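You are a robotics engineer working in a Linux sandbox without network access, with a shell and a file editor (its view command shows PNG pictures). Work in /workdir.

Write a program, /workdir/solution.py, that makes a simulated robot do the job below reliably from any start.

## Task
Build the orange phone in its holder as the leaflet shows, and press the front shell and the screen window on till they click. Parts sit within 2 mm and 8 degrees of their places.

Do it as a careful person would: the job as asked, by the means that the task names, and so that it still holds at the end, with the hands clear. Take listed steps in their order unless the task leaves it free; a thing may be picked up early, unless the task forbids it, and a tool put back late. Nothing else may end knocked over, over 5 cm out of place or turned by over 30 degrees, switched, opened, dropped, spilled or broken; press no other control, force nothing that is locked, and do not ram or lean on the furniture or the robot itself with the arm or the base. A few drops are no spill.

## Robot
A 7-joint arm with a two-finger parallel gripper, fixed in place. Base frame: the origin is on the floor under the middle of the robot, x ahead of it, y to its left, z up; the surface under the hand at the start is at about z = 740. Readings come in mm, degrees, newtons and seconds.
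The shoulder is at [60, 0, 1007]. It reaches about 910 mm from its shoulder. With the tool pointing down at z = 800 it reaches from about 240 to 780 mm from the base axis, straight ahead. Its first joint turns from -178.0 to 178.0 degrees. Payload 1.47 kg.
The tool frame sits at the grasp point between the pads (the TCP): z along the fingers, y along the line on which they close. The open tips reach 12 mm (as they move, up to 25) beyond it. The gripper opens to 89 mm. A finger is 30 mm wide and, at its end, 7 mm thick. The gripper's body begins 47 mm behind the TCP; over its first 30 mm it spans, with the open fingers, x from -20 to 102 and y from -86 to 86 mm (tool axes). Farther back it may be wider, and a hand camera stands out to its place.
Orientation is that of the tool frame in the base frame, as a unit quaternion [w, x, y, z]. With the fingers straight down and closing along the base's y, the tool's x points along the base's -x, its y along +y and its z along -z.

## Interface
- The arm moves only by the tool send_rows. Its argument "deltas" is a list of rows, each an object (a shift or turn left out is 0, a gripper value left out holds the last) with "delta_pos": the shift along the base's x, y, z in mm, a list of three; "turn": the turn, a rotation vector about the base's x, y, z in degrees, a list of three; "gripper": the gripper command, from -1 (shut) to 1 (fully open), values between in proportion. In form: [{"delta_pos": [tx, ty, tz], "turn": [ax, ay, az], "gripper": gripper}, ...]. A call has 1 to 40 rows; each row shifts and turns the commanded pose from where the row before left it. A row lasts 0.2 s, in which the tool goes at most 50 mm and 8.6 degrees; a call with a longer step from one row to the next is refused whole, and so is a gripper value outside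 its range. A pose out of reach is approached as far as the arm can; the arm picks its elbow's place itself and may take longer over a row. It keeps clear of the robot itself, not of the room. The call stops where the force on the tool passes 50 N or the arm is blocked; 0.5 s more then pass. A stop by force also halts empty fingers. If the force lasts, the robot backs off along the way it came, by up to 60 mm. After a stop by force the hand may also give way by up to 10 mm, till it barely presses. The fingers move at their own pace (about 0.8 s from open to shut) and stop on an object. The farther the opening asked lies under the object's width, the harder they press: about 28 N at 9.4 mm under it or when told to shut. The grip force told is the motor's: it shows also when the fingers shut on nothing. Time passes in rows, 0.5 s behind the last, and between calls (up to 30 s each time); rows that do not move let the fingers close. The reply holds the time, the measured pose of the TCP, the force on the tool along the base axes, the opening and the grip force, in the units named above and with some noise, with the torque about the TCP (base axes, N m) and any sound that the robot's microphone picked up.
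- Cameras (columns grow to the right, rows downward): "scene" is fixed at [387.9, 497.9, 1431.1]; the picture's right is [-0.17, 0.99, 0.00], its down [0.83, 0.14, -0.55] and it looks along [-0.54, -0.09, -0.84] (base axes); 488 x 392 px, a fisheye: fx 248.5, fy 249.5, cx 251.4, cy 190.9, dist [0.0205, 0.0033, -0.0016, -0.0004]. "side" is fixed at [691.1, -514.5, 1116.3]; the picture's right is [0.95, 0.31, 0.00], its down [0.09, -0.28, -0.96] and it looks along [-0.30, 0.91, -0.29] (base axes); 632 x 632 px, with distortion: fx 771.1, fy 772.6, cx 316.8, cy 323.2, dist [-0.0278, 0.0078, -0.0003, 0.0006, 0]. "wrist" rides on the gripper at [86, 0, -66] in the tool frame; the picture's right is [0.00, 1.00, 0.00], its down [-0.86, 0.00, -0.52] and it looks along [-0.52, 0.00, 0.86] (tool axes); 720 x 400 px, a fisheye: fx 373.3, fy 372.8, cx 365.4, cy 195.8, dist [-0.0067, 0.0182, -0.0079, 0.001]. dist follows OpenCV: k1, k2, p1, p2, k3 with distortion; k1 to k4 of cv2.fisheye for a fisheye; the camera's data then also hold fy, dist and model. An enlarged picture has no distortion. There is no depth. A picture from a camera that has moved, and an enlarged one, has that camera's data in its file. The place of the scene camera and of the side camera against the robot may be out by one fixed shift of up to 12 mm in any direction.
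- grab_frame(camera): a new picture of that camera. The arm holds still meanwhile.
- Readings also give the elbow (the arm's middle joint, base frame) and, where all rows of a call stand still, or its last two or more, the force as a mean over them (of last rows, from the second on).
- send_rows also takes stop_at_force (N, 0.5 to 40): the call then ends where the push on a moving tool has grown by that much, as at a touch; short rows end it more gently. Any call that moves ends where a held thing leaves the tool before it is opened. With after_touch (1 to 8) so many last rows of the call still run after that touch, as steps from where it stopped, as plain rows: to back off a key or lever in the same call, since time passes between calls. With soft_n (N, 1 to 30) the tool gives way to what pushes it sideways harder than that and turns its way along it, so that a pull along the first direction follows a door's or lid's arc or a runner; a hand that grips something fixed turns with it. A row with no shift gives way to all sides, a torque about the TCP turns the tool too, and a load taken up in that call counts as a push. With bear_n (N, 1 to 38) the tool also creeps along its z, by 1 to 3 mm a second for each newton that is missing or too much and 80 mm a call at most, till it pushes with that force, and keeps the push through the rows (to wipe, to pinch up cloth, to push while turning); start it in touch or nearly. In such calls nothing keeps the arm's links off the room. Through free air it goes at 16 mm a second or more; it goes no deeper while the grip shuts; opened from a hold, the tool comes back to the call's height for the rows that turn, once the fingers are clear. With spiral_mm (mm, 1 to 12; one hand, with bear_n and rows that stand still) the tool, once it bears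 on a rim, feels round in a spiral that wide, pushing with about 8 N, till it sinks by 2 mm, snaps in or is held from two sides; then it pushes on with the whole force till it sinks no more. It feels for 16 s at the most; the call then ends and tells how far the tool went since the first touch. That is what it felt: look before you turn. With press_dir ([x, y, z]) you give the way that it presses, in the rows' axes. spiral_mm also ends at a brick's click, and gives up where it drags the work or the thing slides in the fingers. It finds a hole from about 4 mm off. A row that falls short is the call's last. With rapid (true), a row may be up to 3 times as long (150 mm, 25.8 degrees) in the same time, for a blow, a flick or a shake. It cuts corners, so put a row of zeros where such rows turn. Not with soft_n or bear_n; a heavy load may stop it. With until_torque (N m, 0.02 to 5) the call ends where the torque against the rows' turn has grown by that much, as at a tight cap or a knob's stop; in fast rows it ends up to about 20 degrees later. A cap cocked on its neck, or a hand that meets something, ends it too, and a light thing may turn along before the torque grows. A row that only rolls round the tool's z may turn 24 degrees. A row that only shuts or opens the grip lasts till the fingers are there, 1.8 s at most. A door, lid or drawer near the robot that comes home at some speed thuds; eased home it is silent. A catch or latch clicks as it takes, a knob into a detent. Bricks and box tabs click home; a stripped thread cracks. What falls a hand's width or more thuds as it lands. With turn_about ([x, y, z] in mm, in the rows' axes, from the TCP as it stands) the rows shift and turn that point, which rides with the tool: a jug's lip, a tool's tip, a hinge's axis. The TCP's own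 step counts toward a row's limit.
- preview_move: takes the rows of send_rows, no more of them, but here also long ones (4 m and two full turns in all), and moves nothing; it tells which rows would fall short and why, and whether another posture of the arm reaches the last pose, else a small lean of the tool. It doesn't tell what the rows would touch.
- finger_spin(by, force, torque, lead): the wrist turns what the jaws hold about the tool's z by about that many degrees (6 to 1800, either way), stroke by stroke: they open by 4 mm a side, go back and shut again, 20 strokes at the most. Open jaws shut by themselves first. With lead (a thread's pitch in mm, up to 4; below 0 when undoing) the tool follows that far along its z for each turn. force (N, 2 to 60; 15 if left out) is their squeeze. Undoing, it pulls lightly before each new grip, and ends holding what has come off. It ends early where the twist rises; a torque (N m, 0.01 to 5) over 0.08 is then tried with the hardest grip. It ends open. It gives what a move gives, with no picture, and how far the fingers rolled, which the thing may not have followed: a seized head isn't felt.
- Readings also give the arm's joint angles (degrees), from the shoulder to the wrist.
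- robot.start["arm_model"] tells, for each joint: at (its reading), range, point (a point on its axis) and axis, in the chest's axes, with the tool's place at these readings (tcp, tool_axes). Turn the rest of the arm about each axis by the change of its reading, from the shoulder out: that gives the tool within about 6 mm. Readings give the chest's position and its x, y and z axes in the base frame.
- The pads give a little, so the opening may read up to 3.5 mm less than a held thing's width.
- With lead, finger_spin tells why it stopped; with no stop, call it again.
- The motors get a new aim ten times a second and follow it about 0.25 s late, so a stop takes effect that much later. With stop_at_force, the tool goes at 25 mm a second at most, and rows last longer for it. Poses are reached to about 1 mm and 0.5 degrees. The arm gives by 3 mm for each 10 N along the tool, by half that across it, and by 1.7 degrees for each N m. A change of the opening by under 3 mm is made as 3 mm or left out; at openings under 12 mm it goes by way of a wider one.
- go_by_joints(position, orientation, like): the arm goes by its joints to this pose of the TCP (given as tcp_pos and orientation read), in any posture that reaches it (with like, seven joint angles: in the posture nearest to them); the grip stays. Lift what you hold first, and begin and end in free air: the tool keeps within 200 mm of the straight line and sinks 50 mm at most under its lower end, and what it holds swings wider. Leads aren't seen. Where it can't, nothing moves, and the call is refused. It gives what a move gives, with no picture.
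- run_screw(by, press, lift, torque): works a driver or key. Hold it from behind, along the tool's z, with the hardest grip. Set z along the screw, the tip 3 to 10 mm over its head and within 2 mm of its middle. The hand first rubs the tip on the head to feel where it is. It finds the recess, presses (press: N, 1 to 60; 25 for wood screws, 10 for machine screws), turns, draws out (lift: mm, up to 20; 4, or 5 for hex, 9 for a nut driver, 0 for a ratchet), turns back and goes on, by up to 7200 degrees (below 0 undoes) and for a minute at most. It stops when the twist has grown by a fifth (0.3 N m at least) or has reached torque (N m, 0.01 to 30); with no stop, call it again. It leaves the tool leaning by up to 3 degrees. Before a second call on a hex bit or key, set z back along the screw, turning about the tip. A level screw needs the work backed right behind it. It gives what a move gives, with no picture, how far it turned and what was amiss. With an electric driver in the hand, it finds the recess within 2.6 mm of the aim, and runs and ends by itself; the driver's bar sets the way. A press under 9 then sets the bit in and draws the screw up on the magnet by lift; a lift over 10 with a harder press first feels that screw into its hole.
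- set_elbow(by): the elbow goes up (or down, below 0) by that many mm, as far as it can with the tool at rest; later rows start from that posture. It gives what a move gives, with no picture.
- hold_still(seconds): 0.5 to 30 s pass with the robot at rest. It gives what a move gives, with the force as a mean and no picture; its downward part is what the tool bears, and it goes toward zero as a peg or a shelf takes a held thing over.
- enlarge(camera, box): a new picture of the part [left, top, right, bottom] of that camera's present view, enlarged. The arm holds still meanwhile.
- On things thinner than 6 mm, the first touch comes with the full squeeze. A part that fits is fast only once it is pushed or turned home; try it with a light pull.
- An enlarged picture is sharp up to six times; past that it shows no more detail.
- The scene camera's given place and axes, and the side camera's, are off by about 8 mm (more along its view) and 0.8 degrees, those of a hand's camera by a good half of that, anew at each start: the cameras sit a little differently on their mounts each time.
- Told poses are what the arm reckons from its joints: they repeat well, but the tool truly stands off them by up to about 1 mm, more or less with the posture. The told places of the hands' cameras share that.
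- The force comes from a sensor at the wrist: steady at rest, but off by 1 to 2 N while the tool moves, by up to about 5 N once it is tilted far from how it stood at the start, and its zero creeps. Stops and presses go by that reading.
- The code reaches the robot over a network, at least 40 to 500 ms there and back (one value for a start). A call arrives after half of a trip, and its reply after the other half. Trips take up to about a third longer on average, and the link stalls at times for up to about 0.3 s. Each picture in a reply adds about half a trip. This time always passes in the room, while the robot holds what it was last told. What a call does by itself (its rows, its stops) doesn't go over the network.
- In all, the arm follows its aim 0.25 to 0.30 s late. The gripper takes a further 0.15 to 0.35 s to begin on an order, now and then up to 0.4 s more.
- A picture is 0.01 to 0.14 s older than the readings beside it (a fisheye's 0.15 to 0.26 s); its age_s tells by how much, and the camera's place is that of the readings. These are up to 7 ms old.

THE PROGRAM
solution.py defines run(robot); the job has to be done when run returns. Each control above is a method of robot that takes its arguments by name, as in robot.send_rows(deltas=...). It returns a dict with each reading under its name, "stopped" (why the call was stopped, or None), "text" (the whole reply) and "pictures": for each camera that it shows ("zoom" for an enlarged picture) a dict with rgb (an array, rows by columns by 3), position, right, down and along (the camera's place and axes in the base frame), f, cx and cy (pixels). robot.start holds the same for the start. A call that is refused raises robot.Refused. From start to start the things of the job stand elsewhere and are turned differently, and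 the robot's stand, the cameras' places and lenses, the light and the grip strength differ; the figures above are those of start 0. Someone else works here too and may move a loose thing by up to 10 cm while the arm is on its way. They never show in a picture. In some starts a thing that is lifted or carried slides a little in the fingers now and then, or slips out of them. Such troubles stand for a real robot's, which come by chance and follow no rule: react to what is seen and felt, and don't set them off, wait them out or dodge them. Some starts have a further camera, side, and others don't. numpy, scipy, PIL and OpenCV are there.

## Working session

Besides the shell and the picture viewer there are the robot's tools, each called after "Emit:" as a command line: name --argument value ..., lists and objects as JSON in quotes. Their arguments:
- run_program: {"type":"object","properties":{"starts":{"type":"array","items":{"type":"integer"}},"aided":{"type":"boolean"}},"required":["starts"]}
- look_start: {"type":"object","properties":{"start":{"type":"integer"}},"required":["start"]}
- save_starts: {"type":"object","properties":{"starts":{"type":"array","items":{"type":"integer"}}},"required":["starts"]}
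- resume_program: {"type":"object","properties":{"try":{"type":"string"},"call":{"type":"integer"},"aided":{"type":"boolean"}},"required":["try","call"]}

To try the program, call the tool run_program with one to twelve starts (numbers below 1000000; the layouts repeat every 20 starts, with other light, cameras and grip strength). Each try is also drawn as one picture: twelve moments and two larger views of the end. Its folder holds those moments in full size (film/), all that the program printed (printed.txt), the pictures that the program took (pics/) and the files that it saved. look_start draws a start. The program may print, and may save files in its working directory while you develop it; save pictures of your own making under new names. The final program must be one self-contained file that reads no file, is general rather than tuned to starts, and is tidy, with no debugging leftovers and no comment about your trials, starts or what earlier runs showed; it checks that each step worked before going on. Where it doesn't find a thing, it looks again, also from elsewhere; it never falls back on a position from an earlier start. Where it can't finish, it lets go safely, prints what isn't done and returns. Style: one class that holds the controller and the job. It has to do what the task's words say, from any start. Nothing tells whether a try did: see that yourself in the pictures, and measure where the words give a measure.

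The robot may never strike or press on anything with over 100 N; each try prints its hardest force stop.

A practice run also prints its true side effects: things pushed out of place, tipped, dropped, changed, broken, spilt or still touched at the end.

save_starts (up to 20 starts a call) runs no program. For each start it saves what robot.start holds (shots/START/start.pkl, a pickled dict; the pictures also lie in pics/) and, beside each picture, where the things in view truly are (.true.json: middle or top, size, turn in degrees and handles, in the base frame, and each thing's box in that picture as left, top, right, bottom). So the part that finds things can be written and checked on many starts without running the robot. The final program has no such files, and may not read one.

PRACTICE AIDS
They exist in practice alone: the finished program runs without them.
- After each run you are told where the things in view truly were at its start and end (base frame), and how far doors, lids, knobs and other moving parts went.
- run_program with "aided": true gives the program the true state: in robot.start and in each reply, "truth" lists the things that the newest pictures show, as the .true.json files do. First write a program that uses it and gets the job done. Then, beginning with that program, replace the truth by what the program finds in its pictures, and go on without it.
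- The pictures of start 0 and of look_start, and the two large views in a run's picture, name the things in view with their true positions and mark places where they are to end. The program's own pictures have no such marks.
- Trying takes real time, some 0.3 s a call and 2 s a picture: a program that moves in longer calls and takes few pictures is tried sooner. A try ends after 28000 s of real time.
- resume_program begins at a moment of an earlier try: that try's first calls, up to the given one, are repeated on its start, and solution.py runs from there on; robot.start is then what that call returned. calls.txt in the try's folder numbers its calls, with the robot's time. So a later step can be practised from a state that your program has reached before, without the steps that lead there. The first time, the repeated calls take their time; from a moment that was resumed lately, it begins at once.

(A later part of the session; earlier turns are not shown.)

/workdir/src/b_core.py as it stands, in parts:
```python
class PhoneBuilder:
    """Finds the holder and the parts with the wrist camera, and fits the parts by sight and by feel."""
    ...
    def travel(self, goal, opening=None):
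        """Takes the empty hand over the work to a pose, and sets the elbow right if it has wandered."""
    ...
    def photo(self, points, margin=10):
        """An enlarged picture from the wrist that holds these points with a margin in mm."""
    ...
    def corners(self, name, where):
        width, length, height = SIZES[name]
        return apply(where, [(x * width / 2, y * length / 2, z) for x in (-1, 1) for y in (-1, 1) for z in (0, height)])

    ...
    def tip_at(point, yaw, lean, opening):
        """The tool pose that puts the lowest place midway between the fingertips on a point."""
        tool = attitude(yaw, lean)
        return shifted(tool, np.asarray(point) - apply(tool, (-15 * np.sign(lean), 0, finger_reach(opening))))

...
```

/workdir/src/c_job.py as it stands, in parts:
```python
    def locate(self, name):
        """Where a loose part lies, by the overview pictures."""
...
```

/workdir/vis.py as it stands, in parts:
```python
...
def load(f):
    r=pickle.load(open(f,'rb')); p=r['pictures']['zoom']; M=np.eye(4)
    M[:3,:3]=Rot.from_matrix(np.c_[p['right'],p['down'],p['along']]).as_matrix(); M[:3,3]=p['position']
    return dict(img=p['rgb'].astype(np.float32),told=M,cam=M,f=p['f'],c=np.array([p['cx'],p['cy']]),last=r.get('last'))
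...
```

View /workdir/v/b.png

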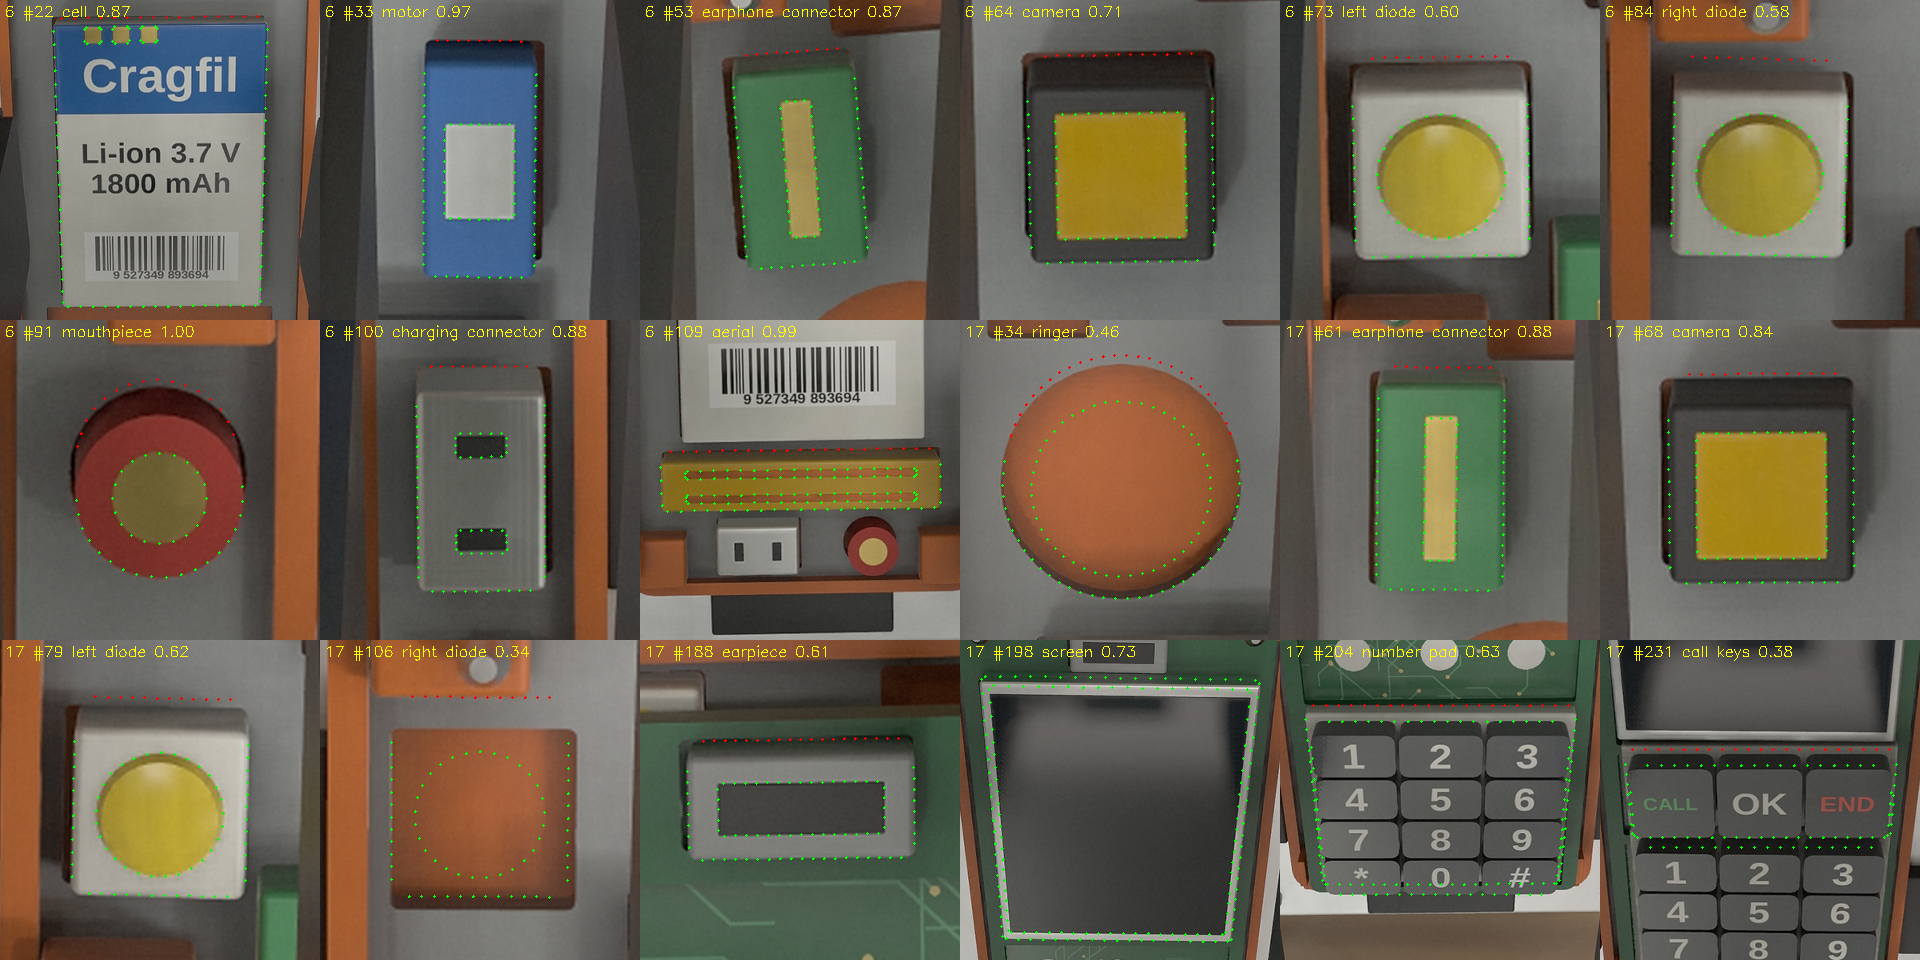

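View /workdir/v/a.png

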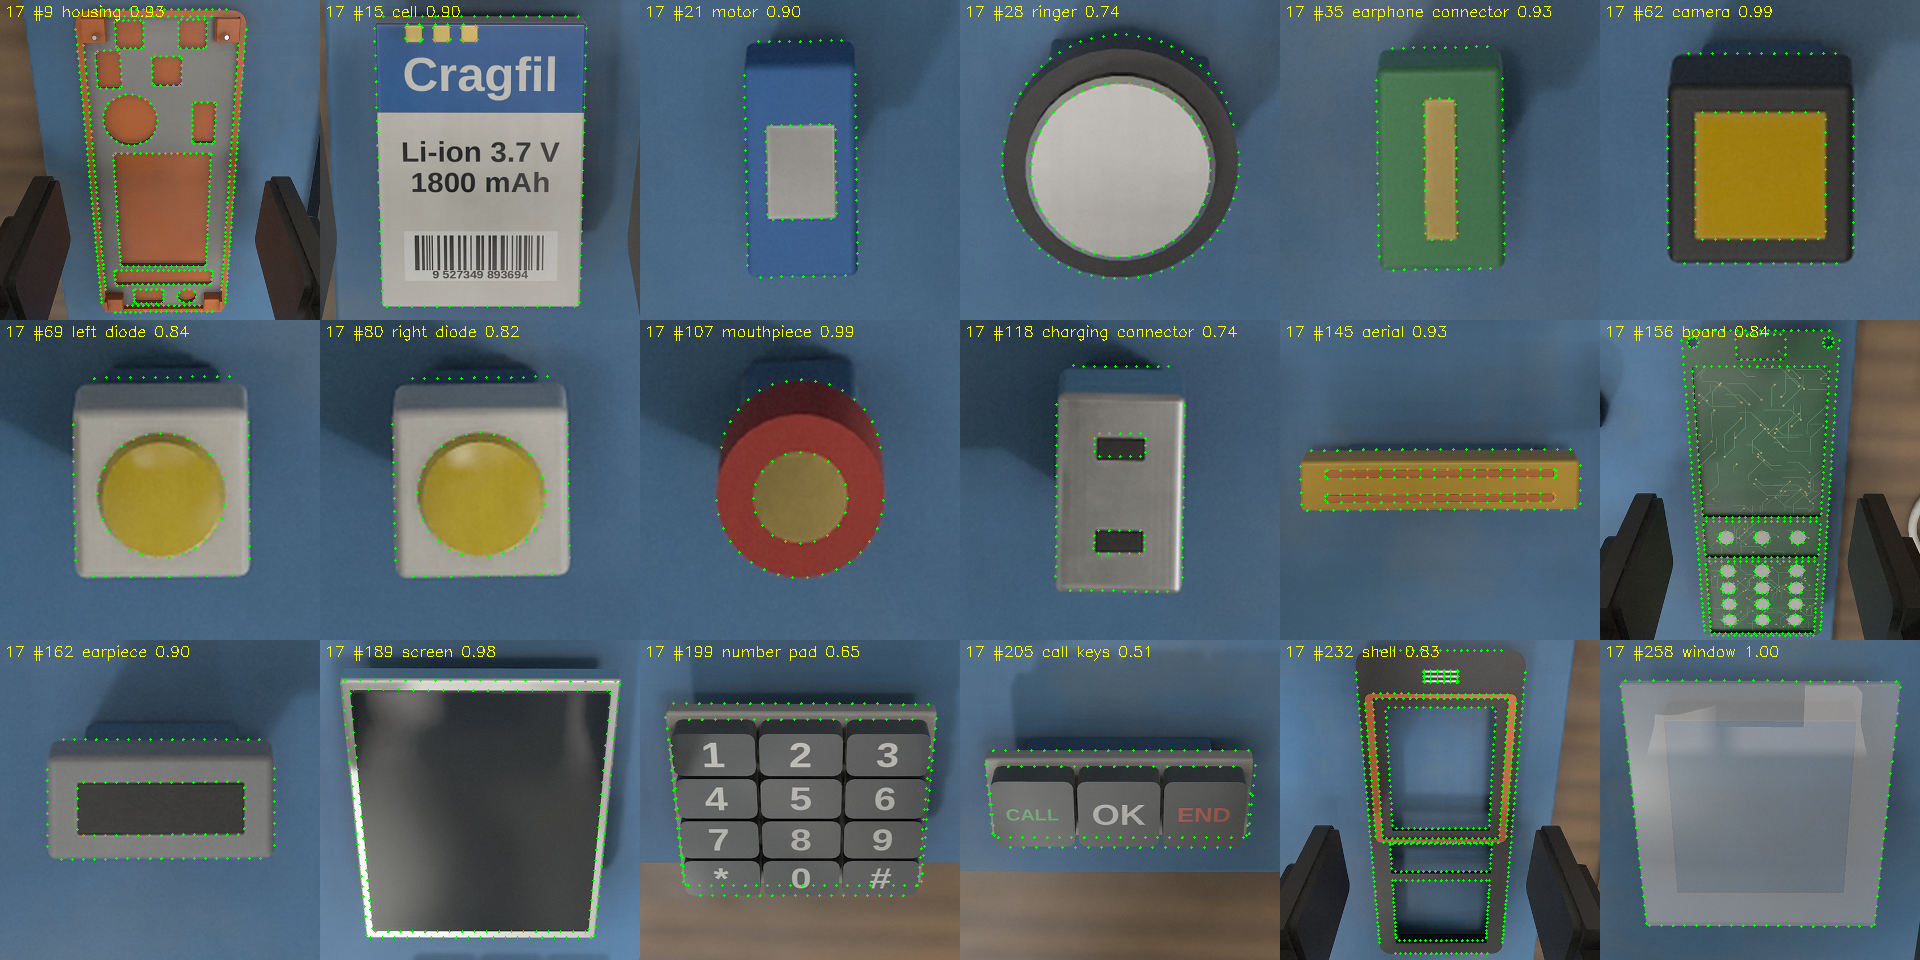

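```bash
cd /workdir/src; grep -n "state" ../runs/014_start17/printed.txt | head -4; cat > z_obl.py <<'E'

import pickle
np.set_printoptions(precision=2,suppress=True,linewidth=170)
_fit=fit
def run(robot):
    d=pickle.load(open('/workdir/runs/014_start17/state_30.pkl','rb')); ov,am=pickle.load(open('/workdir/runs/014_start17/overviews.pkl','rb'))
    class R:
        start={**robot.start,'arm_model':am,'pictures':{'wrist':d['lens']},'chest position':[0,0,1007]}; Refused=robot.Refused
        def __getattr__(s,k): return getattr(robot,k)
    b=PhoneBuilder(R()); b.__dict__.update(d); b.overviews=[{**v,'image':v['image'].astype(np.float32)} for v in ov]
    out={}
    for n in ('ringer','left diode','mouthpiece','earpiece','camera','call keys','window','screen'):
        w=b.locate(n)
        for lean in (35,-15) if n not in('ringer',) else (30,0):
            yaw=-90 if n!='ringer' else 0
            b.travel(w@b.tip_at((0,0,22),yaw,lean,60),opening=60)
            v=b.photo(b.corners(n,w),3); v['image']=v['image'].astype(np.uint8); out[n,lean]=(v,w)
    pickle.dump(out,open('obl.pkl','wb'))
E
ls ../runs/014_start17/state_* | head -30 | tr '\n' ' '
```

```text
40:   state 35
67:   state 52
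91:   state 66
120:   state 83
../runs/014_start17/state_100.pkl ../runs/014_start17/state_158.pkl ../runs/014_start17/state_178.pkl ../runs/014_start17/state_203.pkl ../runs/014_start17/state_262.pkl ../runs/014_start17/state_290.pkl ../runs/014_start17/state_348.pkl ../runs/014_start17/state_35.pkl ../runs/014_start17/state_373.pkl ../runs/014_start17/state_389.pkl ../runs/014_start17/state_444.pkl ../runs/014_start17/state_466.pkl ../runs/014_start17/state_485.pkl ../runs/014_start17/state_52.pkl ../runs/014_start17/state_540.pkl ../runs/014_start17/state_602.pkl ../runs/014_start17/state_66.pkl ../runs/014_start17/state_83.pkl 
```

```bash
cd /workdir; ls; ls src runs; cat src/a_head.py
```

```text
Ms.pkl
__pycache__
cal1.py
colours.py
fl.py
geo.py
geo2.py
geo3.py
he17.npy
he5.npy
lg.sh
lib_explore.py
meas.py
mos.py
mos2.py
pics
runs
sheet.py
shots
solution.py
src
start0
tab.py
tab2.py
v
vf.py
vis.py
runs:
002_start5
003_start5
004_start5
005_start5
006_start5
007_start17
008_start17
009_start17
010_start3
010_start4
011_start3
011_start4
012_start10
012_start14
012_start2
012_start4
012_start6
012_start8
013_start6
014_start17
014_start3
014_start6

src:
a_head.py
b_core.py
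c_job.py
holders.pkl
mk.sh
t_holder.py
t_ik.py
t_look.py
t_spot.py
z_collect.py
z_dev.py
z_obl.py
z_touch.py
"""Builds the orange phone in its holder, part by part as the leaflet shows.

Lengths are in mm and angles in degrees. Poses are 4 x 4 matrices. Every part has its origin in the
middle of its underside, with y toward the earpiece end of the phone and z up.
"""
import cv2
import numpy as np
from scipy.ndimage import gaussian_filter1d
from scipy.optimize import least_squares
from scipy.spatial.transform import Rotation

TABLE = 740.0
MAT_TOP, HOLDER_TOP, POST_TOP = TABLE + 6, TABLE + 10, TABLE + 13

MAT, WOOD, ORANGE, GREEN = (70, 110, 150), (110, 80, 55), (200, 105, 55), (60, 110, 70)
BLACK, GREY, SILVER, GOLD = (50, 50, 50), (140, 140, 135), (205, 200, 190), (215, 175, 80)

# Cues: how the colour changes from just outside an outline to just inside it.
LIGHTER, DARKER = (.33, .33, .33), (-.33, -.33, -.33)
WARMER, COOLER, REDDER = (.5, 0, -.5), (-.5, 0, .5), (1, 0, 0)
MORE_BLUE, LESS_BLUE, MORE_GREEN, ANY = (0, 0, 1), (0, 0, -1), (0, 1, 0), (0, 0, 0)


def face(x, y, width, length, height, colour, cue, foot=None, corner=.6):
    """A patch of a part as seen from above; a length of 0 makes it a disc.

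    Its outline shows at `height`, and at `foot` on the side that faces the camera. Without a cue
    the outline is not measured.
    """
    return dict(x=x, y=y, width=width, length=length, height=height, colour=colour, cue=cue,
                foot=height if foot is None else foot, corner=corner)


HOUSING_POCKETS = {
    'cell': (0, -14, 38, 56), 'motor': (16, 27, 8, 16), 'ringer': (-12, 28, 20, 0),
    'earphone connector': (-19, 47.5, 8, 13), 'camera': (2, 47, 10, 10),
    'left diode': (-11, 60, 9, 9), 'right diode': (11, 60, 9, 9),
    'mouthpiece': (11, -60.3, 8, 0), 'charging connector': (-7, -60.3, 13, 8), 'aerial': (0, -49, 44, 8)}
BOARD_POCKETS = {'earpiece': (0, 58.5, 15, 7), 'screen': (0, 24, 44, 56),
                 'number pad': (0, -43.5, 44, 37), 'call keys': (0, -14.5, 44, 16)}
HOLDER_STOPS = ([(x, y, 7.92, 19.9) for x in (-33.3, 33.3) for y in (-48, 48)]
                + [(0, y, 29.9, 7.92) for y in (-72.3, 72.3)])
DIODE = [face(0, 0, 9, 9, 5.1, SILVER, WARMER, 0, .9), face(0, 0, 6.6, 0, 5.7, GOLD, LESS_BLUE)]

FACES = {
    'holder': [face(0, 0, 82, 160, 0, SILVER, None)]
    + [face(*stop, 3.3, BLACK, DARKER, 0, 1) for stop in HOLDER_STOPS],
    'housing': [face(0, 0, 58, 136, 6, ORANGE, WARMER, 0, 6), face(0, 0, 54.4, 132.4, 4, GREY, COOLER, 6, 10)]
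    + [face(x, y, w + .7, l and l + .7, 4, ORANGE, LESS_BLUE, corner=.8) for x, y, w, l in HOUSING_POCKETS.values()]
    + [face(x, y, 8, 9, 8.4, ORANGE, None) for x in (-22.5, 22.5) for y in (-62, 62)],
    'cell': [face(0, 0, 38, 56, 6, SILVER, REDDER, 0, .9), face(0, 19.7, 38, 16.6, 6, (55, 90, 165), None),
             face(0, 18.5, 27, 5.5, 6, (150, 165, 200), None), face(0, -17, 24, 8, 6, GREY, None)]
    + [face(0, y, 27, 3.6, 6, GREY, None) for y in (3.7, -2.4)]
    + [face(x, 26.3, 3, 3, 6, GOLD, WARMER, corner=.4) for x in (-12, -7, -2)],
    'motor': [face(0, 0, 8, 16, 5.5, (50, 95, 165), (-1, 0, .3), 0, .9), face(0, 0, 5, 7, 5.9, SILVER, REDDER, corner=.4)],
    'ringer': [face(0, 0, 20, 0, 4.6, BLACK, LESS_BLUE, 0), face(0, 0, 15, 0, 6, SILVER, LIGHTER)],
    'earphone connector': [face(0, 0, 8, 13, 5.5, (75, 145, 85), (0, .5, -.5), 0, .9),
                           face(0, 0, 2, 9, 5.9, GOLD, REDDER, corner=.4)],
    'camera': [face(0, 0, 10, 10, 5.5, BLACK, LESS_BLUE, 0, .9), face(0, 0, 7, 7, 5.9, GOLD, REDDER, corner=.4)],
    'left diode': DIODE,
    'right diode': DIODE,
    'mouthpiece': [face(0, 0, 8, 0, 5.7, (175, 60, 55), WARMER, 0), face(0, 0, 4.5, 0, 5.9, GOLD, MORE_GREEN)],
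    'charging connector': [face(0, 0, 13, 8, 5.5, SILVER, REDDER, 0, .9)]
    + [face(x, 0, 1.5, 3.2, 5.9, BLACK, DARKER, corner=.3) for x in (-3.15, 3.15)],
    'aerial': [face(0, 0, 44, 8, 5.5, (205, 160, 60), WARMER, 0, .9)]
    + [face(0, y, 36.2, 1.3, 5.9, ORANGE, (.3, -1, 0), corner=.3) for y in (-2, 2)],
    'board': [face(0, 0, 50, 127, 3, GREEN, (0, .3, -1), 0, 3)]
    + [face(x, y, w + .7, l + .7, 3, GREEN, ANY, corner=1.5) for x, y, w, l in BOARD_POCKETS.values()]
    + [face(x, y, 6.05, 0, 1.5, SILVER, LIGHTER) for x in (-14, 0, 14) for y in (-56.5, -47.85, -39.2, -30.55, -14.5)]
    + [face(x, 60, 3.25, 0, 3, BLACK, ANY) for x in (-21.5, 21.5)],
    'earpiece': [face(0, 0, 15, 7, 3.6, GREY, WARMER, 0, .9), face(0, 0, 11, 3.6, 3.8, BLACK, DARKER, corner=.4)],
    'screen': [face(0, 0, 44, 56, 4, SILVER, REDDER), face(0, 0, 41.6, 52.6, 4, BLACK, DARKER)],
    'number pad': [face(0, 0, 44, 37, 3, GREY, REDDER, 0, .9), face(0, 0, 41.5, 34.5, 7, (85, 85, 85), DARKER, 3, 2.5)]
    + [face(x, y, 2.5, 4, 7, SILVER, None) for x in (-14, 0, 14) for y in (-13, -4.3, 4.3, 13)]
    + [face(x, 0, .7, 34.5, 7, BLACK, None) for x in (-7, 7)] + [face(0, y, 41.5, .7, 7, BLACK, None) for y in (-8.65, 0, 8.65)],
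    'call keys': [face(0, 0, 44, 16, 3, GREY, REDDER, 0, .9), face(0, 0, 41.7, 13.7, 7, (85, 85, 85), DARKER, 3, 2.5),
                  face(0, 0, 7.5, 3.4, 7, SILVER, None), face(-14, 0, 9, 2.6, 7, (85, 140, 95), None),
                  face(14, 0, 9, 2.6, 7, (160, 90, 85), None)],
    'shell': [face(0, 0, 58, 136, 9.9, BLACK, LESS_BLUE, 0, 7), face(0, 24, 53, 59.4, 11.05, ORANGE, WARMER, 9.9, 3),
              face(0, 24, 48, 56.8, 9.9, BLACK, COOLER, 11.05, 1.5)]
    + [face(0, y, w, l, 8.1, MAT, MORE_BLUE, 9.9, 1.5)
       for y, w, l in ((-43.5, 42.8, 35.85), (-14.5, 42.8, 14.9), (24, 39.85, 49.85))]
    + [face(0, y, 12, .7, 9.9, SILVER, LIGHTER, corner=.3) for y in (58, 59.6, 61.2)],
    'window': [face(0, 0, 46.8, 55.9, 1, (115, 128, 145), REDDER, 0)],
}

SIZES = {name: (faces[0]['width'], faces[0]['length'] or faces[0]['width'], round(max(f['height'] for f in faces)))
         for name, faces in FACES.items()}

# Solid blocks (x, y, width, length, bottom, top) of the things that aren't simply a box.
BLOCKS = {
    'holder': [(0, 0, 82, 160, -10, 0)] + [(*stop, 0, 3.3) for stop in HOLDER_STOPS],
    'housing': [(0, 0, 58, 136, 0, 4)]
    + [block for s in (-1, 1) for block in (
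        (28.1 * s, 0, 1.8, 136, 0, 6), (0, 67.1 * s, 58, 1.8, 0, 6), (22.5 * s, 62, 8, 9, 0, 8.4),
        (22.5 * s, -62, 8, 9, 0, 8.4), (21.5 * s, 60, 2.4, 2.4, 0, 13), (26 * s, -60, 1.6, 6, 0, 12))],
    'shell': [(0, 0, 58, 136, 0, 9.9)]
    + [block for s in (-1, 1) for block in ((25.25 * s, 24, 2.5, 59.4, 0, 11.05), (0, 24 + 29.05 * s, 53, 1.3, 0, 11.05))],
}

# The leaflet's steps: what each part goes on, where it sits there, and the height of the edge it has to pass.
STEPS = {
    'housing': ('holder', (0, 0, 0), 3.3),
    **{name: ('housing', (*HOUSING_POCKETS[name][:2], 2), 4) for name in HOUSING_POCKETS},
    'board': ('housing', (0, 0, 8.4), 13),
    **{name: ('board', (*BOARD_POCKETS[name][:2], 1.5), 3) for name in BOARD_POCKETS},
    'shell': ('housing', (0, 0, 6), 13),
    'window': ('shell', (0, 24, 9.9), 11.05),
}

# How to hold a part: the hand's yaw against it, the leans in order of choice, and the height of the
# fingertips on it. A leaning hand holds by the fingers' lower corners, which keeps them off the neighbours.
ACROSS, ALONG = (0, (25, 30, 35, 20)), (-90, (25, 30, 20))
GRIPS = {
    'housing': (0, (10, 18, 25), 1.5), 'cell': (0, (20, 25, 30, 35), 3.5), 'motor': (*ACROSS, 3.7),
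    'ringer': (*ACROSS, 3.2), 'earphone connector': (0, (30, 35, 25), 3.7), 'camera': (*ACROSS, 3.5),
    'left diode': (*ALONG, 3.5), 'right diode': (*ALONG, 3.5), 'mouthpiece': (*ALONG, 3.5),
    'charging connector': (*ALONG, 3.5), 'aerial': (*ACROSS, 3.7),
    'board': (0, (10, 15, 20, 25, 30), -1.5), 'earpiece': (*ACROSS, 1.9), 'screen': (0, (0, 5, 10), 1.9),
    'number pad': (0, (0, 5, 10), 1.9), 'call keys': (0, (0, 5, 10), 1.9),
    'shell': (0, (10, 18, 25), 3), 'window': (0, (0,), -.2),
}
CARRY_HEIGHT = TABLE + 33


def pose(shift=(0, 0, 0), turn=(0, 0, 0)):
    matrix = np.eye(4)
    matrix[:3, :3] = Rotation.from_rotvec(turn, degrees=True).as_matrix()
    matrix[:3, 3] = shift
    return matrix


def shifted(matrix, shift):
    return pose(shift) @ matrix


def apply(matrix, points):
    return np.asarray(points, float) @ matrix[:3, :3].T + matrix[:3, 3]


def inverse(matrix):
    return np.linalg.inv(matrix)


def turn_of(matrix):
    return Rotation.from_matrix(matrix[:3, :3]).as_rotvec(degrees=True)


def yaw_of(matrix):
    return np.degrees(np.arctan2(matrix[1, 0], matrix[0, 0]))


def level(matrix):
    return pose(matrix[:3, 3], (0, 0, yaw_of(matrix)))


def attitude(yaw, lean):
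    """Fingers down and leaning toward the camera's side, which at a yaw of 0 is +y."""
    down = np.eye(4)
    down[:3, :3] = [[0, 1, 0], [1, 0, 0], [0, 0, -1]]
    return pose(turn=(0, 0, yaw)) @ pose(turn=(lean, 0, 0)) @ down


def finger_reach(opening):
    """How far the fingertips stand beyond the TCP; they swing on links of 55 mm."""
    return np.sqrt(55 ** 2 - ((opening - 18) / 2) ** 2) - 29.95


def blocks_of(name):
    width, length, height = SIZES[name]
    return BLOCKS.get(name, [(0, 0, width, length, 0, height)])


def finger_blocks(opening):
    tip = finger_reach(opening)
    return [block for s in (-1, 1) for block in ((0, s * (opening / 2 + 3.5), 30, 7, tip - 22, tip),
                                                 (0, s * (opening / 2 + 14), 34, 28, -47, tip - 22))]


def outline_of(name):
    """Samples along a part's outlines. Columns: x, y, normal (2), far height, near height, cue (3)."""
    spacing = np.clip(max(SIZES[name]) / 20, .7, 2.5)
    rows = []
    for f in FACES[name]:
        if f['cue'] is None:
            continue
        if f['length']:
            samples = []
            for nx, ny in ((0, 1), (1, 0), (0, -1), (-1, 0)):
                half = (f['width'] if ny else f['length']) / 2 - f['corner']
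                for t in np.linspace(-half, half, int(2 * half / spacing) + 2):
                    samples.append((nx * f['width'] / 2 + t * ny, ny * f['length'] / 2 + t * nx, nx, ny))
        else:
            angles = np.linspace(0, 2 * np.pi, max(8, int(np.pi * f['width'] / spacing)), endpoint=False)
            samples = [(np.cos(a) * f['width'] / 2, np.sin(a) * f['width'] / 2, np.cos(a), np.sin(a)) for a in angles]
        rows += [(x + f['x'], y + f['y'], nx, ny, f['height'], f['foot'], *f['cue']) for x, y, nx, ny in samples]
    return np.array(rows)


def template_of(name, grain):
    """The part from above on its ground, at `grain` mm a pixel."""
    fine = 4 / grain
    columns, rows = (2 * int((side / 2 + 3) / grain) + 1 for side in SIZES[name][:2])
    image = np.full((4 * rows, 4 * columns, 3), WOOD if name == 'holder' else MAT, np.float32)
    y, x = np.mgrid[:4 * rows, :4 * columns]
    x, y = (x + .5 - 2 * columns) / fine, (y + .5 - 2 * rows) / fine
    for f in FACES[name]:
        dx, dy = abs(x - f['x']), abs(y - f['y'])
        inside = (dx < f['width'] / 2) & (dy < f['length'] / 2) if f['length'] else np.hypot(dx, dy) < f['width'] / 2
        image[inside] = f['colour']
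    return cv2.GaussianBlur(cv2.resize(image, (columns, rows), interpolation=cv2.INTER_AREA), (0, 0), .8)


def project(view, points):
    local = apply(inverse(view['camera']), points)
    flat = local[..., :2] / np.maximum(local[..., 2:], 1e-3)
    if view['fisheye'] is not None:
        radius = np.maximum(np.linalg.norm(flat, axis=-1, keepdims=True), 1e-9)
        angle = np.arctan(radius)
        flat = flat / radius * angle * np.polyval([*view['fisheye'][::-1], 1], angle ** 2)
    return view['centre'] + view['focal'] * flat


def sample(image, pixels):
    pixels = pixels.astype(np.float32)
    return cv2.remap(image, pixels[..., 0], pixels[..., 1], cv2.INTER_LINEAR, borderMode=cv2.BORDER_REPLICATE)


def in_picture(view, pixels, margin):
    return ((pixels > margin) & (pixels < np.array(view['image'].shape[1::-1]) - 1 - margin)).all(-1)


def hidden(points, eye, solids, grow=1.):
    """Which points lie behind one of the solids, each a pose with its blocks, as seen from the eye."""
    covered = np.zeros(len(points), bool)
    for where, blocks in solids:
        start, end = apply(inverse(where), points), apply(inverse(where), eye)
        ray = end - start + 1e-9
        for x, y, width, length, bottom, top in blocks:
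            low = (np.array([x - width / 2 - grow, y - length / 2 - grow, bottom]) - start) / ray
            high = (np.array([x + width / 2 + grow, y + length / 2 + grow, top - .3]) - start) / ray
            covered |= np.maximum(np.minimum(low, high).max(1), 0) < np.minimum(np.maximum(low, high).min(1), 1)
    return covered


def contrast(change, cues):
    return np.where(cues.any(-1), (change * cues).sum(-1), np.linalg.norm(change, axis=-1) / 1.7)


def find_edges(view, where, points, normals, cues, reach):
    """Looks across each outline sample for its edge: the pixel found, the normal and the edge's strength."""
    pixels = project(view, apply(where, points))
    along = project(view, apply(where, points + .1 * np.cross((0, 0, 1), normals))) - pixels
    along /= np.linalg.norm(along, axis=1, keepdims=True)
    across = along[:, ::-1] * (-1, 1)
    outward = project(view, apply(where, points + .1 * normals)) - pixels
    across *= np.sign((across * outward).sum(1, keepdims=True))
    steps = np.arange(-round(reach) - 4, round(reach) + 4.1, .5)
    line = pixels[:, None] + across[:, None] * steps[:, None]
    profile = np.mean([sample(view['image'], line + along[:, None] * k) for k in (-3, -1.5, 0, 1.5, 3)], axis=0)
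    edge = contrast(-2 * gaussian_filter1d(profile, 2, axis=1, order=1), cues[:, None])
    peaks = (edge >= np.roll(edge, 1, 1)) & (edge >= np.roll(edge, -1, 1))
    best = np.argmax((edge * peaks * np.exp(-.5 * (steps / reach) ** 2))[:, 8:-8], 1) + 8
    index = np.arange(len(best))
    before, strength, after = edge[index, best - 1], edge[index, best], edge[index, best + 1]
    offset = steps[best] + np.clip(.25 * (before - after) / np.minimum(before - 2 * strength + after, -1e-6), -.5, .5)
    return pixels + across * offset[:, None], across, strength * peaks[index, best]


def fit(view, name, guess, slack, solids=(), span=0., yaws=(0,)):
    """Fits a part's outlines to a picture. Returns its pose and the share of the outline that was found.

    `slack` is how far each of the three shifts and three turns may be off from the guess. `span` and
    `yaws` widen the first search; `solids` may hide the part.
    """
    outline, eye = outline_of(name), view['camera'][:3, 3]
    near = ((apply(inverse(guess), eye)[:2] - outline[:, :2]) * outline[:, 2:4]).sum(1) > 0
    points = np.c_[outline[:, :2], np.where(near, outline[:, 5], outline[:, 4])]
    placed = apply(guess, points)
    seen = in_picture(view, project(view, placed), 8) & ~hidden(placed, eye, solids)
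    if seen.sum() < 12:
        return guess, 0.
    points, normals, cues = points[seen], np.c_[outline[seen, 2:4], np.zeros(seen.sum())], outline[seen, 6:]
    pixel = np.linalg.norm(placed[seen] - eye, axis=1).mean() / view['focal'][0]
    grain = max(.3, 1.5 * pixel, span / 20)
    change = np.zeros(6)
    if span:
        soft = cv2.GaussianBlur(view['image'], (0, 0), max(.7, .5 * grain / pixel))
        ticks = np.arange(-round(span / grain), round(span / grain) + 1) * grain
        shifts = np.array([(x, y, 0) for x in ticks for y in ticks])
        few, best = slice(None, None, 1 + len(points) // 160), -np.inf
        for yaw in yaws:
            inner, outer = (sample(soft, project(view, apply(guess, apply(
                pose(turn=(0, 0, yaw)), points[few] + side * normals[few]) + shifts[:, None])))
                for side in (-grain, grain))
            score = np.tanh(contrast(inner - outer, cues[few]) / 30).mean(1)
            if score.max() > best:
                best, change = score.max(), np.r_[shifts[score.argmax()], 0, 0, yaw]

    def moved(by):
        return guess @ pose(by[:3], by[3:])

    stiffness = np.diag(1 / np.square(slack))
    for reach in np.maximum(np.array([2.5, 1.5, .8, .8]) * grain / pixel, 2):
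        edges, across, strength = find_edges(view, moved(change), points, normals, cues, reach)

        def misses(by):
            return ((project(view, apply(moved(by), points)) - edges) * across).sum(1)

        slope = np.array([misses(change + 1e-3 * axis) - misses(change) for axis in np.eye(6)]).T * 1e3
        for _ in range(5):
            miss = misses(change)
            weight = np.tanh(np.maximum(strength, 0) / 4) ** 2 / (1 + (miss / max(.5, reach / 5)) ** 2)
            weighted = slope.T * weight
            change -= np.linalg.solve(weighted @ slope + stiffness, weighted @ miss + stiffness @ change)
    found = (abs(misses(change)) < max(1., .15 / pixel)) * np.tanh(np.maximum(strength, 0) / 3)
    return moved(change), found.mean()


def tints(image):
    """Two hues and a faint brightness, all zero on the mat, so that shadows and gloss count little."""
    def raw(colours):
        red, green, blue = np.moveaxis(np.float32(colours), -1, 0)
        total = red + green + blue
        return np.stack([(red - blue) / (total + 30), (green - (red + blue) / 2) / (total + 30), .1 * np.log(total + 30)], -1)

    return raw(image) - raw(MAT)


def spot(view, name, yaws, height):
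    """Places in a picture that look like the part lying at that height, as (likeness, pose), best first."""
    grain = .7 if max(SIZES[name]) < 25 else 1.4
    template = template_of(name, grain)
    eye, top = view['camera'][:3, 3], height + SIZES[name][2] * (name not in BLOCKS)
    look = view['camera'][:3, 2]
    middle = eye + look * (top - eye[2]) / look[2]
    ticks = np.arange(-view['field'], view['field'], grain)
    grid = np.stack([*np.meshgrid(ticks, ticks), np.zeros((len(ticks),) * 2)], -1)
    corner = np.array(template.shape[1::-1]) // 2
    found = []
    for yaw in yaws:
        plane = pose(middle, (0, 0, yaw))
        pixels = project(view, apply(plane, grid))
        plan = sample(view['image'], pixels) * view['balance']
        plan[~in_picture(view, pixels, 0)] = MAT
        pattern = cv2.matchTemplate(plan[..., 0], template[..., 0], cv2.TM_CCOEFF_NORMED)
        unlike = cv2.matchTemplate(tints(plan), tints(template), cv2.TM_SQDIFF) / np.square(tints(template)).sum()
        likeness = .45 * pattern + .55 * (1 - unlike)
        for _ in range(3):
            _, best, _, at = cv2.minMaxLoc(likeness)
            found.append((best, plane @ pose((*ticks[at + corner], height - top))))
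            cv2.circle(likeness, at, int(corner.min()), -1, -1)
    return sorted(found, key=lambda item: -item[0])
```

```bash
cd /workdir; cat src/b_core.py
```

```text
class PhoneBuilder:
    """Finds the holder and the parts with the wrist camera, and fits the parts by sight and by feel."""

    def __init__(self, robot):
        self.robot = robot
        self.reply = robot.start
        self.aim = self.tool()
        self.lens = robot.start['pictures']['wrist']
        self.mount = inverse(self.aim) @ self.told_camera(self.lens)
        self.hand_eye = self.mount
        self.balance = np.ones(3, np.float32)
        self.opening = self.reply['opening']
        self.sounds = ''
        self.poses = {}
        self.fitted = []
        self.held = None
        self.overviews = []
        self.emptied = []

    # Moving

    def tool(self):
        w, x, y, z = self.reply['orientation']
        return pose(self.reply['tcp_pos'], Rotation.from_quat([x, y, z, w]).as_rotvec(degrees=True))

    def force(self):
        return np.array(self.reply['contact_force'], float)

    def rows(self, start, goal, step):
        shift, turn = goal[:3, 3] - start[:3, 3], turn_of(goal @ inverse(start))
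        count = int(max(1, np.ceil(np.linalg.norm(shift) / step), np.ceil(np.linalg.norm(turn) / 8)))
        return [{'delta_pos': (shift / count).tolist(), 'turn': (turn / count).tolist()}] * count

    def move(self, *legs, opening=None, settle=0, **options):
        """Goes through legs of (pose, mm a row). Returns whether it got to the end unstopped."""
        rows, goal = [], self.aim
        for target, step in legs:
            rows, goal = rows + self.rows(goal, target, step), target
        rows += [{}] * settle
        if opening is not None:
            self.opening = opening
            rows = [{**row, 'gripper': float(np.clip(opening / 44.5 - 1, -1, 1))} for row in rows or [{}]]
        for first in range(0, len(rows), 40):
            self.reply = self.robot.send_rows(deltas=rows[first:first + 40], **options)
            self.sounds += self.reply['text']
            if self.reply['stopped']:
                self.aim = self.tool()
                return False
        astray = np.linalg.norm(self.tool()[:3, 3] - goal[:3, 3]) > 4 + np.linalg.norm(self.force()) / 2
        self.aim = self.tool() if astray else goal
        return not astray

    def kinematics(self, joints):
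        """The tool's pose at these joint angles, the joints' axes and the Jacobian."""
        model, chest = self.robot.start['arm_model'], self.robot.start['chest position']
        link, axes, points = pose(chest), [], []
        for axis, point, turn in zip(np.array(model['axis']), np.array(model['point']), joints - model['at']):
            axes.append(link[:3, :3] @ axis)
            points.append(apply(link, point))
            link = link @ pose(point, axis * turn)
            link[:3, 3] -= link[:3, :3] @ point
        tool = link @ np.r_[np.c_[np.transpose(model['tool_axes']), model['tcp']], [[0, 0, 0, 1]]]
        return tool, np.array(axes), np.r_[np.cross(axes, tool[:3, 3] - points).T / 300, np.transpose(axes)]

    def posture(self, goal, swivel=40):
        """Joint angles for a pose, or None. The elbow is swung to the left, away from the arm's singular postures."""
        bearing = np.degrees(np.arctan2(goal[1, 3], goal[0, 3] - 60))
        joints = np.array([bearing + 50, 45, -55, 115, 50, 50, (bearing - yaw_of(goal) + 270) % 360 - 220])
        limits = np.array(self.robot.start['arm_model']['range'])
        for _ in range(40):
            tool, axes, jacobian = self.kinematics(joints)
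            miss = np.r_[(goal[:3, 3] - tool[:3, 3]) / 300, np.radians(turn_of(goal @ inverse(tool))),
                         -.3 * (np.sin(np.radians(swivel)) + axes[3, 2])]
            if np.linalg.norm(miss) < 2e-3:
                free = (joints > limits[:, 0] + 5).all() and (joints < limits[:, 1] - 5).all()
                return joints if free and np.linalg.svd(jacobian, compute_uv=False)[-1] > .12 else None
            slope = np.r_[jacobian, [np.r_[.3 * np.cross(axes[:3], axes[3])[:, 2], np.zeros(4)]]]
            step = np.degrees(np.linalg.solve(slope.T @ slope + 1e-3 * np.eye(7), slope.T @ miss))
            joints = joints + step / max(1, abs(step).max() / 15)
        return None

    def swing(self, goal):
        """Goes to a pose in free air by the joints, into the planned posture."""
        x, y, z, w = Rotation.from_matrix(goal[:3, :3]).as_quat()
        for swivel in (40, 25, 10):
            joints = self.posture(goal, swivel)
            if joints is None:
                continue
            try:
                self.reply = self.robot.go_by_joints(position=goal[:3, 3].tolist(), orientation=[w, x, y, z],
                                                     like=joints.tolist())
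            except self.robot.Refused:
                continue
            self.aim = self.tool() if self.reply['stopped'] else goal
            return not self.reply['stopped']
        return False

    def travel(self, goal, opening=None):
        """Takes the empty hand over the work to a pose, and sets the elbow right if it has wandered."""
        def raised(tool, height):
            return shifted(tool, (0, 0, max(0, height - tool[2, 3])))

        planned = self.posture(self.aim)
        if planned is not None and abs(planned - self.reply['joint angles']).max() > 18:
            self.move((raised(self.aim, TABLE + 115), 35))
            self.swing(self.aim)
        if self.aim[2, 3] < TABLE + 55 and opening is not None:
            self.move((raised(self.aim, TABLE + 62), 25))
        return self.move((raised(self.aim, TABLE + 62), 25), (raised(goal, TABLE + 62), 40), (goal, 20),
                         opening=opening, settle=2)

    def touch(self, depth, force=3.):
        """Feels straight down by up to `depth`. Returns whether the hand or its load met something."""
        start = self.aim
        if self.move((shifted(start, (0, 0, -depth)), .5), stop_at_force=force):
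            return False
        self.aim = shifted(start, (0, 0, self.tool()[2, 3] - start[2, 3]))
        return True

    # Seeing

    @staticmethod
    def told_camera(picture):
        axes = Rotation.from_matrix(np.c_[picture['right'], picture['down'], picture['along']])
        return pose(picture['position'], axes.as_rotvec(degrees=True))

    def view_of(self, picture, field=200):
        tool = self.told_camera(picture) @ inverse(self.mount)
        return dict(image=picture['rgb'].astype(np.float32), tool=tool, camera=tool @ self.hand_eye,
                    centre=np.array([picture['cx'], picture['cy']]), field=field, balance=self.balance,
                    focal=np.array([picture['f'], picture.get('fy', picture['f'])]),
                    fisheye=picture['dist'] if picture.get('model') == 'fisheye' else None)

    def photo(self, points, margin=10):
        """An enlarged picture from the wrist that holds these points with a margin in mm."""
        lens = {**self.view_of(self.lens), 'camera': self.tool() @ self.hand_eye}
        limit = np.array(lens['image'].shape[1::-1])
        pixels = project(lens, points).reshape(-1, 2).clip(0, limit)
        pad = margin * lens['focal'][0] / np.linalg.norm(np.mean(points, 0) - lens['camera'][:3, 3])
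        half = np.clip(np.ptp(pixels, axis=0).max() / 2 + pad, 62, limit.min() / 2)
        middle = np.clip((pixels.min(0) + pixels.max(0)) / 2, half, limit - half)
        reply = self.robot.enlarge(camera='wrist', box=np.r_[middle - half, middle + half].tolist())
        return self.view_of(reply['pictures']['zoom'])

    def corners(self, name, where):
        width, length, height = SIZES[name]
        return apply(where, [(x * width / 2, y * length / 2, z) for x in (-1, 1) for y in (-1, 1) for z in (0, height)])

    def fingers(self, view):
        return [(view['tool'], finger_blocks(self.reply['opening']))]

    def viewpoint(self, point, yaw, lean, distance):
        """The tool pose at which the camera looks straight at a point."""
        tool = attitude(yaw, lean)
        camera = tool @ self.hand_eye
        return shifted(tool, np.asarray(point) - camera[:3, 2] * distance - camera[:3, 3])

    def find_holder(self):
        """Looks from the start pose, then from lookouts round the robot, until it sees the holder."""
        view = self.view_of(self.lens, 450)
        start = np.degrees(np.arctan2(self.aim[1, 3], self.aim[0, 3] - 60))
        self.move((shifted(self.aim, (0, 0, max(0, 1100 - self.aim[2, 3]))), 40), opening=89)
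        for bearing in sorted((-45, -15, 15, 45, 75), key=lambda b: abs(b - start)) + [None]:
            likeness, guess = spot(view, 'holder', range(-180, 0, 5), HOLDER_TOP)[0]
            where, found = fit(view, 'holder', guess, (10, 10, 1, .3, .3, 5), span=4, yaws=(-2, 0, 2))
            if likeness > .7 and found > .6:
                # The keypad end faces the robot.
                backward = where[:2, 1] @ where[:2, 3] < 0
                self.poses['holder'] = pose((*where[:2, 3], HOLDER_TOP), (0, 0, yaw_of(where) + 180 * backward))
                return True
            if bearing is not None:
                self.swing(pose((60, 0, 0), (0, 0, bearing - 90)) @ pose((0, 420, 1100)) @ attitude(0, 30))
                self.move(settle=2)
                view = self.view_of(self.robot.grab_frame(camera='wrist')['pictures']['wrist'], 450)
        return False

    def calibrate(self):
        """Measures how the camera sits on the hand, from views of the holder and two touches on it."""
        holder = self.poses['holder']
        self.swing(self.viewpoint(apply(holder, (0, -40, 0)), yaw_of(holder), 20, 330))
        sights, touches = [], []

        def sight(span):
            view = self.photo(self.corners('holder', self.poses['holder']), 5)
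            where, found = fit(view, 'holder', self.poses['holder'], (10, 10, 10, 2, 2, 2), self.fingers(view), span, (-1, 0, 1))
            if found > .6:
                sights.append((view['tool'], inverse(view['camera']) @ where))
                self.solve_hand_eye(sights, touches)
            return found > .6

        for yaw, lean in ((0, 25), (60, 25), (0, 45), (-60, 20), (0, 5)):
            holder = self.poses['holder']
            tool = self.viewpoint(holder[:3, 3], yaw_of(holder) + yaw, lean, 190)
            if self.posture(tool) is not None and self.travel(tool):
                sight(9 if sights else 16)
        for lean in (0, 25):
            tool = self.poses['holder'] @ self.tip_at((0, -30, 0), 0, lean, -2)
            self.travel(shifted(tool, (0, 0, 4)), opening=0)
            if self.touch(9) and sight(3):
                touches.append(sights[-1][1])
                self.solve_hand_eye(sights, touches)
        return len(sights) >= 5 and len(touches) == 2

    def solve_hand_eye(self, sights, touches):
        marks = self.corners('holder', np.eye(4))[::2]
        tips = [(x, 0, finger_reach(-2)) for x in (-15, 15)]

        def poses(x):
            return self.mount @ pose(x[:3], x[3:6]), self.poses['holder'] @ pose(x[6:9], (0, 0, x[9]))

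        def misses(x):
            hand_eye, holder = poses(x)
            return np.concatenate(
                [(apply(tool @ hand_eye @ seen, marks) - apply(holder, marks)).ravel() for tool, seen in sights]
                + [[20 * apply(inverse(hand_eye @ seen), tips)[:, 2].min() for seen in touches], x[:3] / 20, x[3:6] / 4])

        self.hand_eye, self.poses['holder'] = poses(least_squares(misses, np.zeros(10)).x)

    @staticmethod
    def tip_at(point, yaw, lean, opening):
        """The tool pose that puts the lowest place midway between the fingertips on a point."""
        tool = attitude(yaw, lean)
        return shifted(tool, np.asarray(point) - apply(tool, (-15 * np.sign(lean), 0, finger_reach(opening))))

    def survey(self, spots):
        """Takes overview pictures above these places in the holder's frame."""
        holder = self.poses['holder']
        for x, y in spots:
            point = apply(holder, (x, y, 0))
            lean = np.interp(np.hypot(point[0] - 60, point[1]), (250, 450), (10, 31))
            self.travel(self.viewpoint(point, yaw_of(holder), lean, 290), opening=89)
            view = self.photo(apply(pose(point), [(-200, -200, 0), (200, 200, 0)]))
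            colours = view['image'][::4, ::4].reshape(-1, 3)
            mat = colours[colours[:, 2] > 1.5 * colours[:, 0] + 10]
            if len(mat) > 1000:
                view['balance'] = self.balance = (MAT / np.median(mat, axis=0)).astype(np.float32)
            self.overviews.append(view)
```

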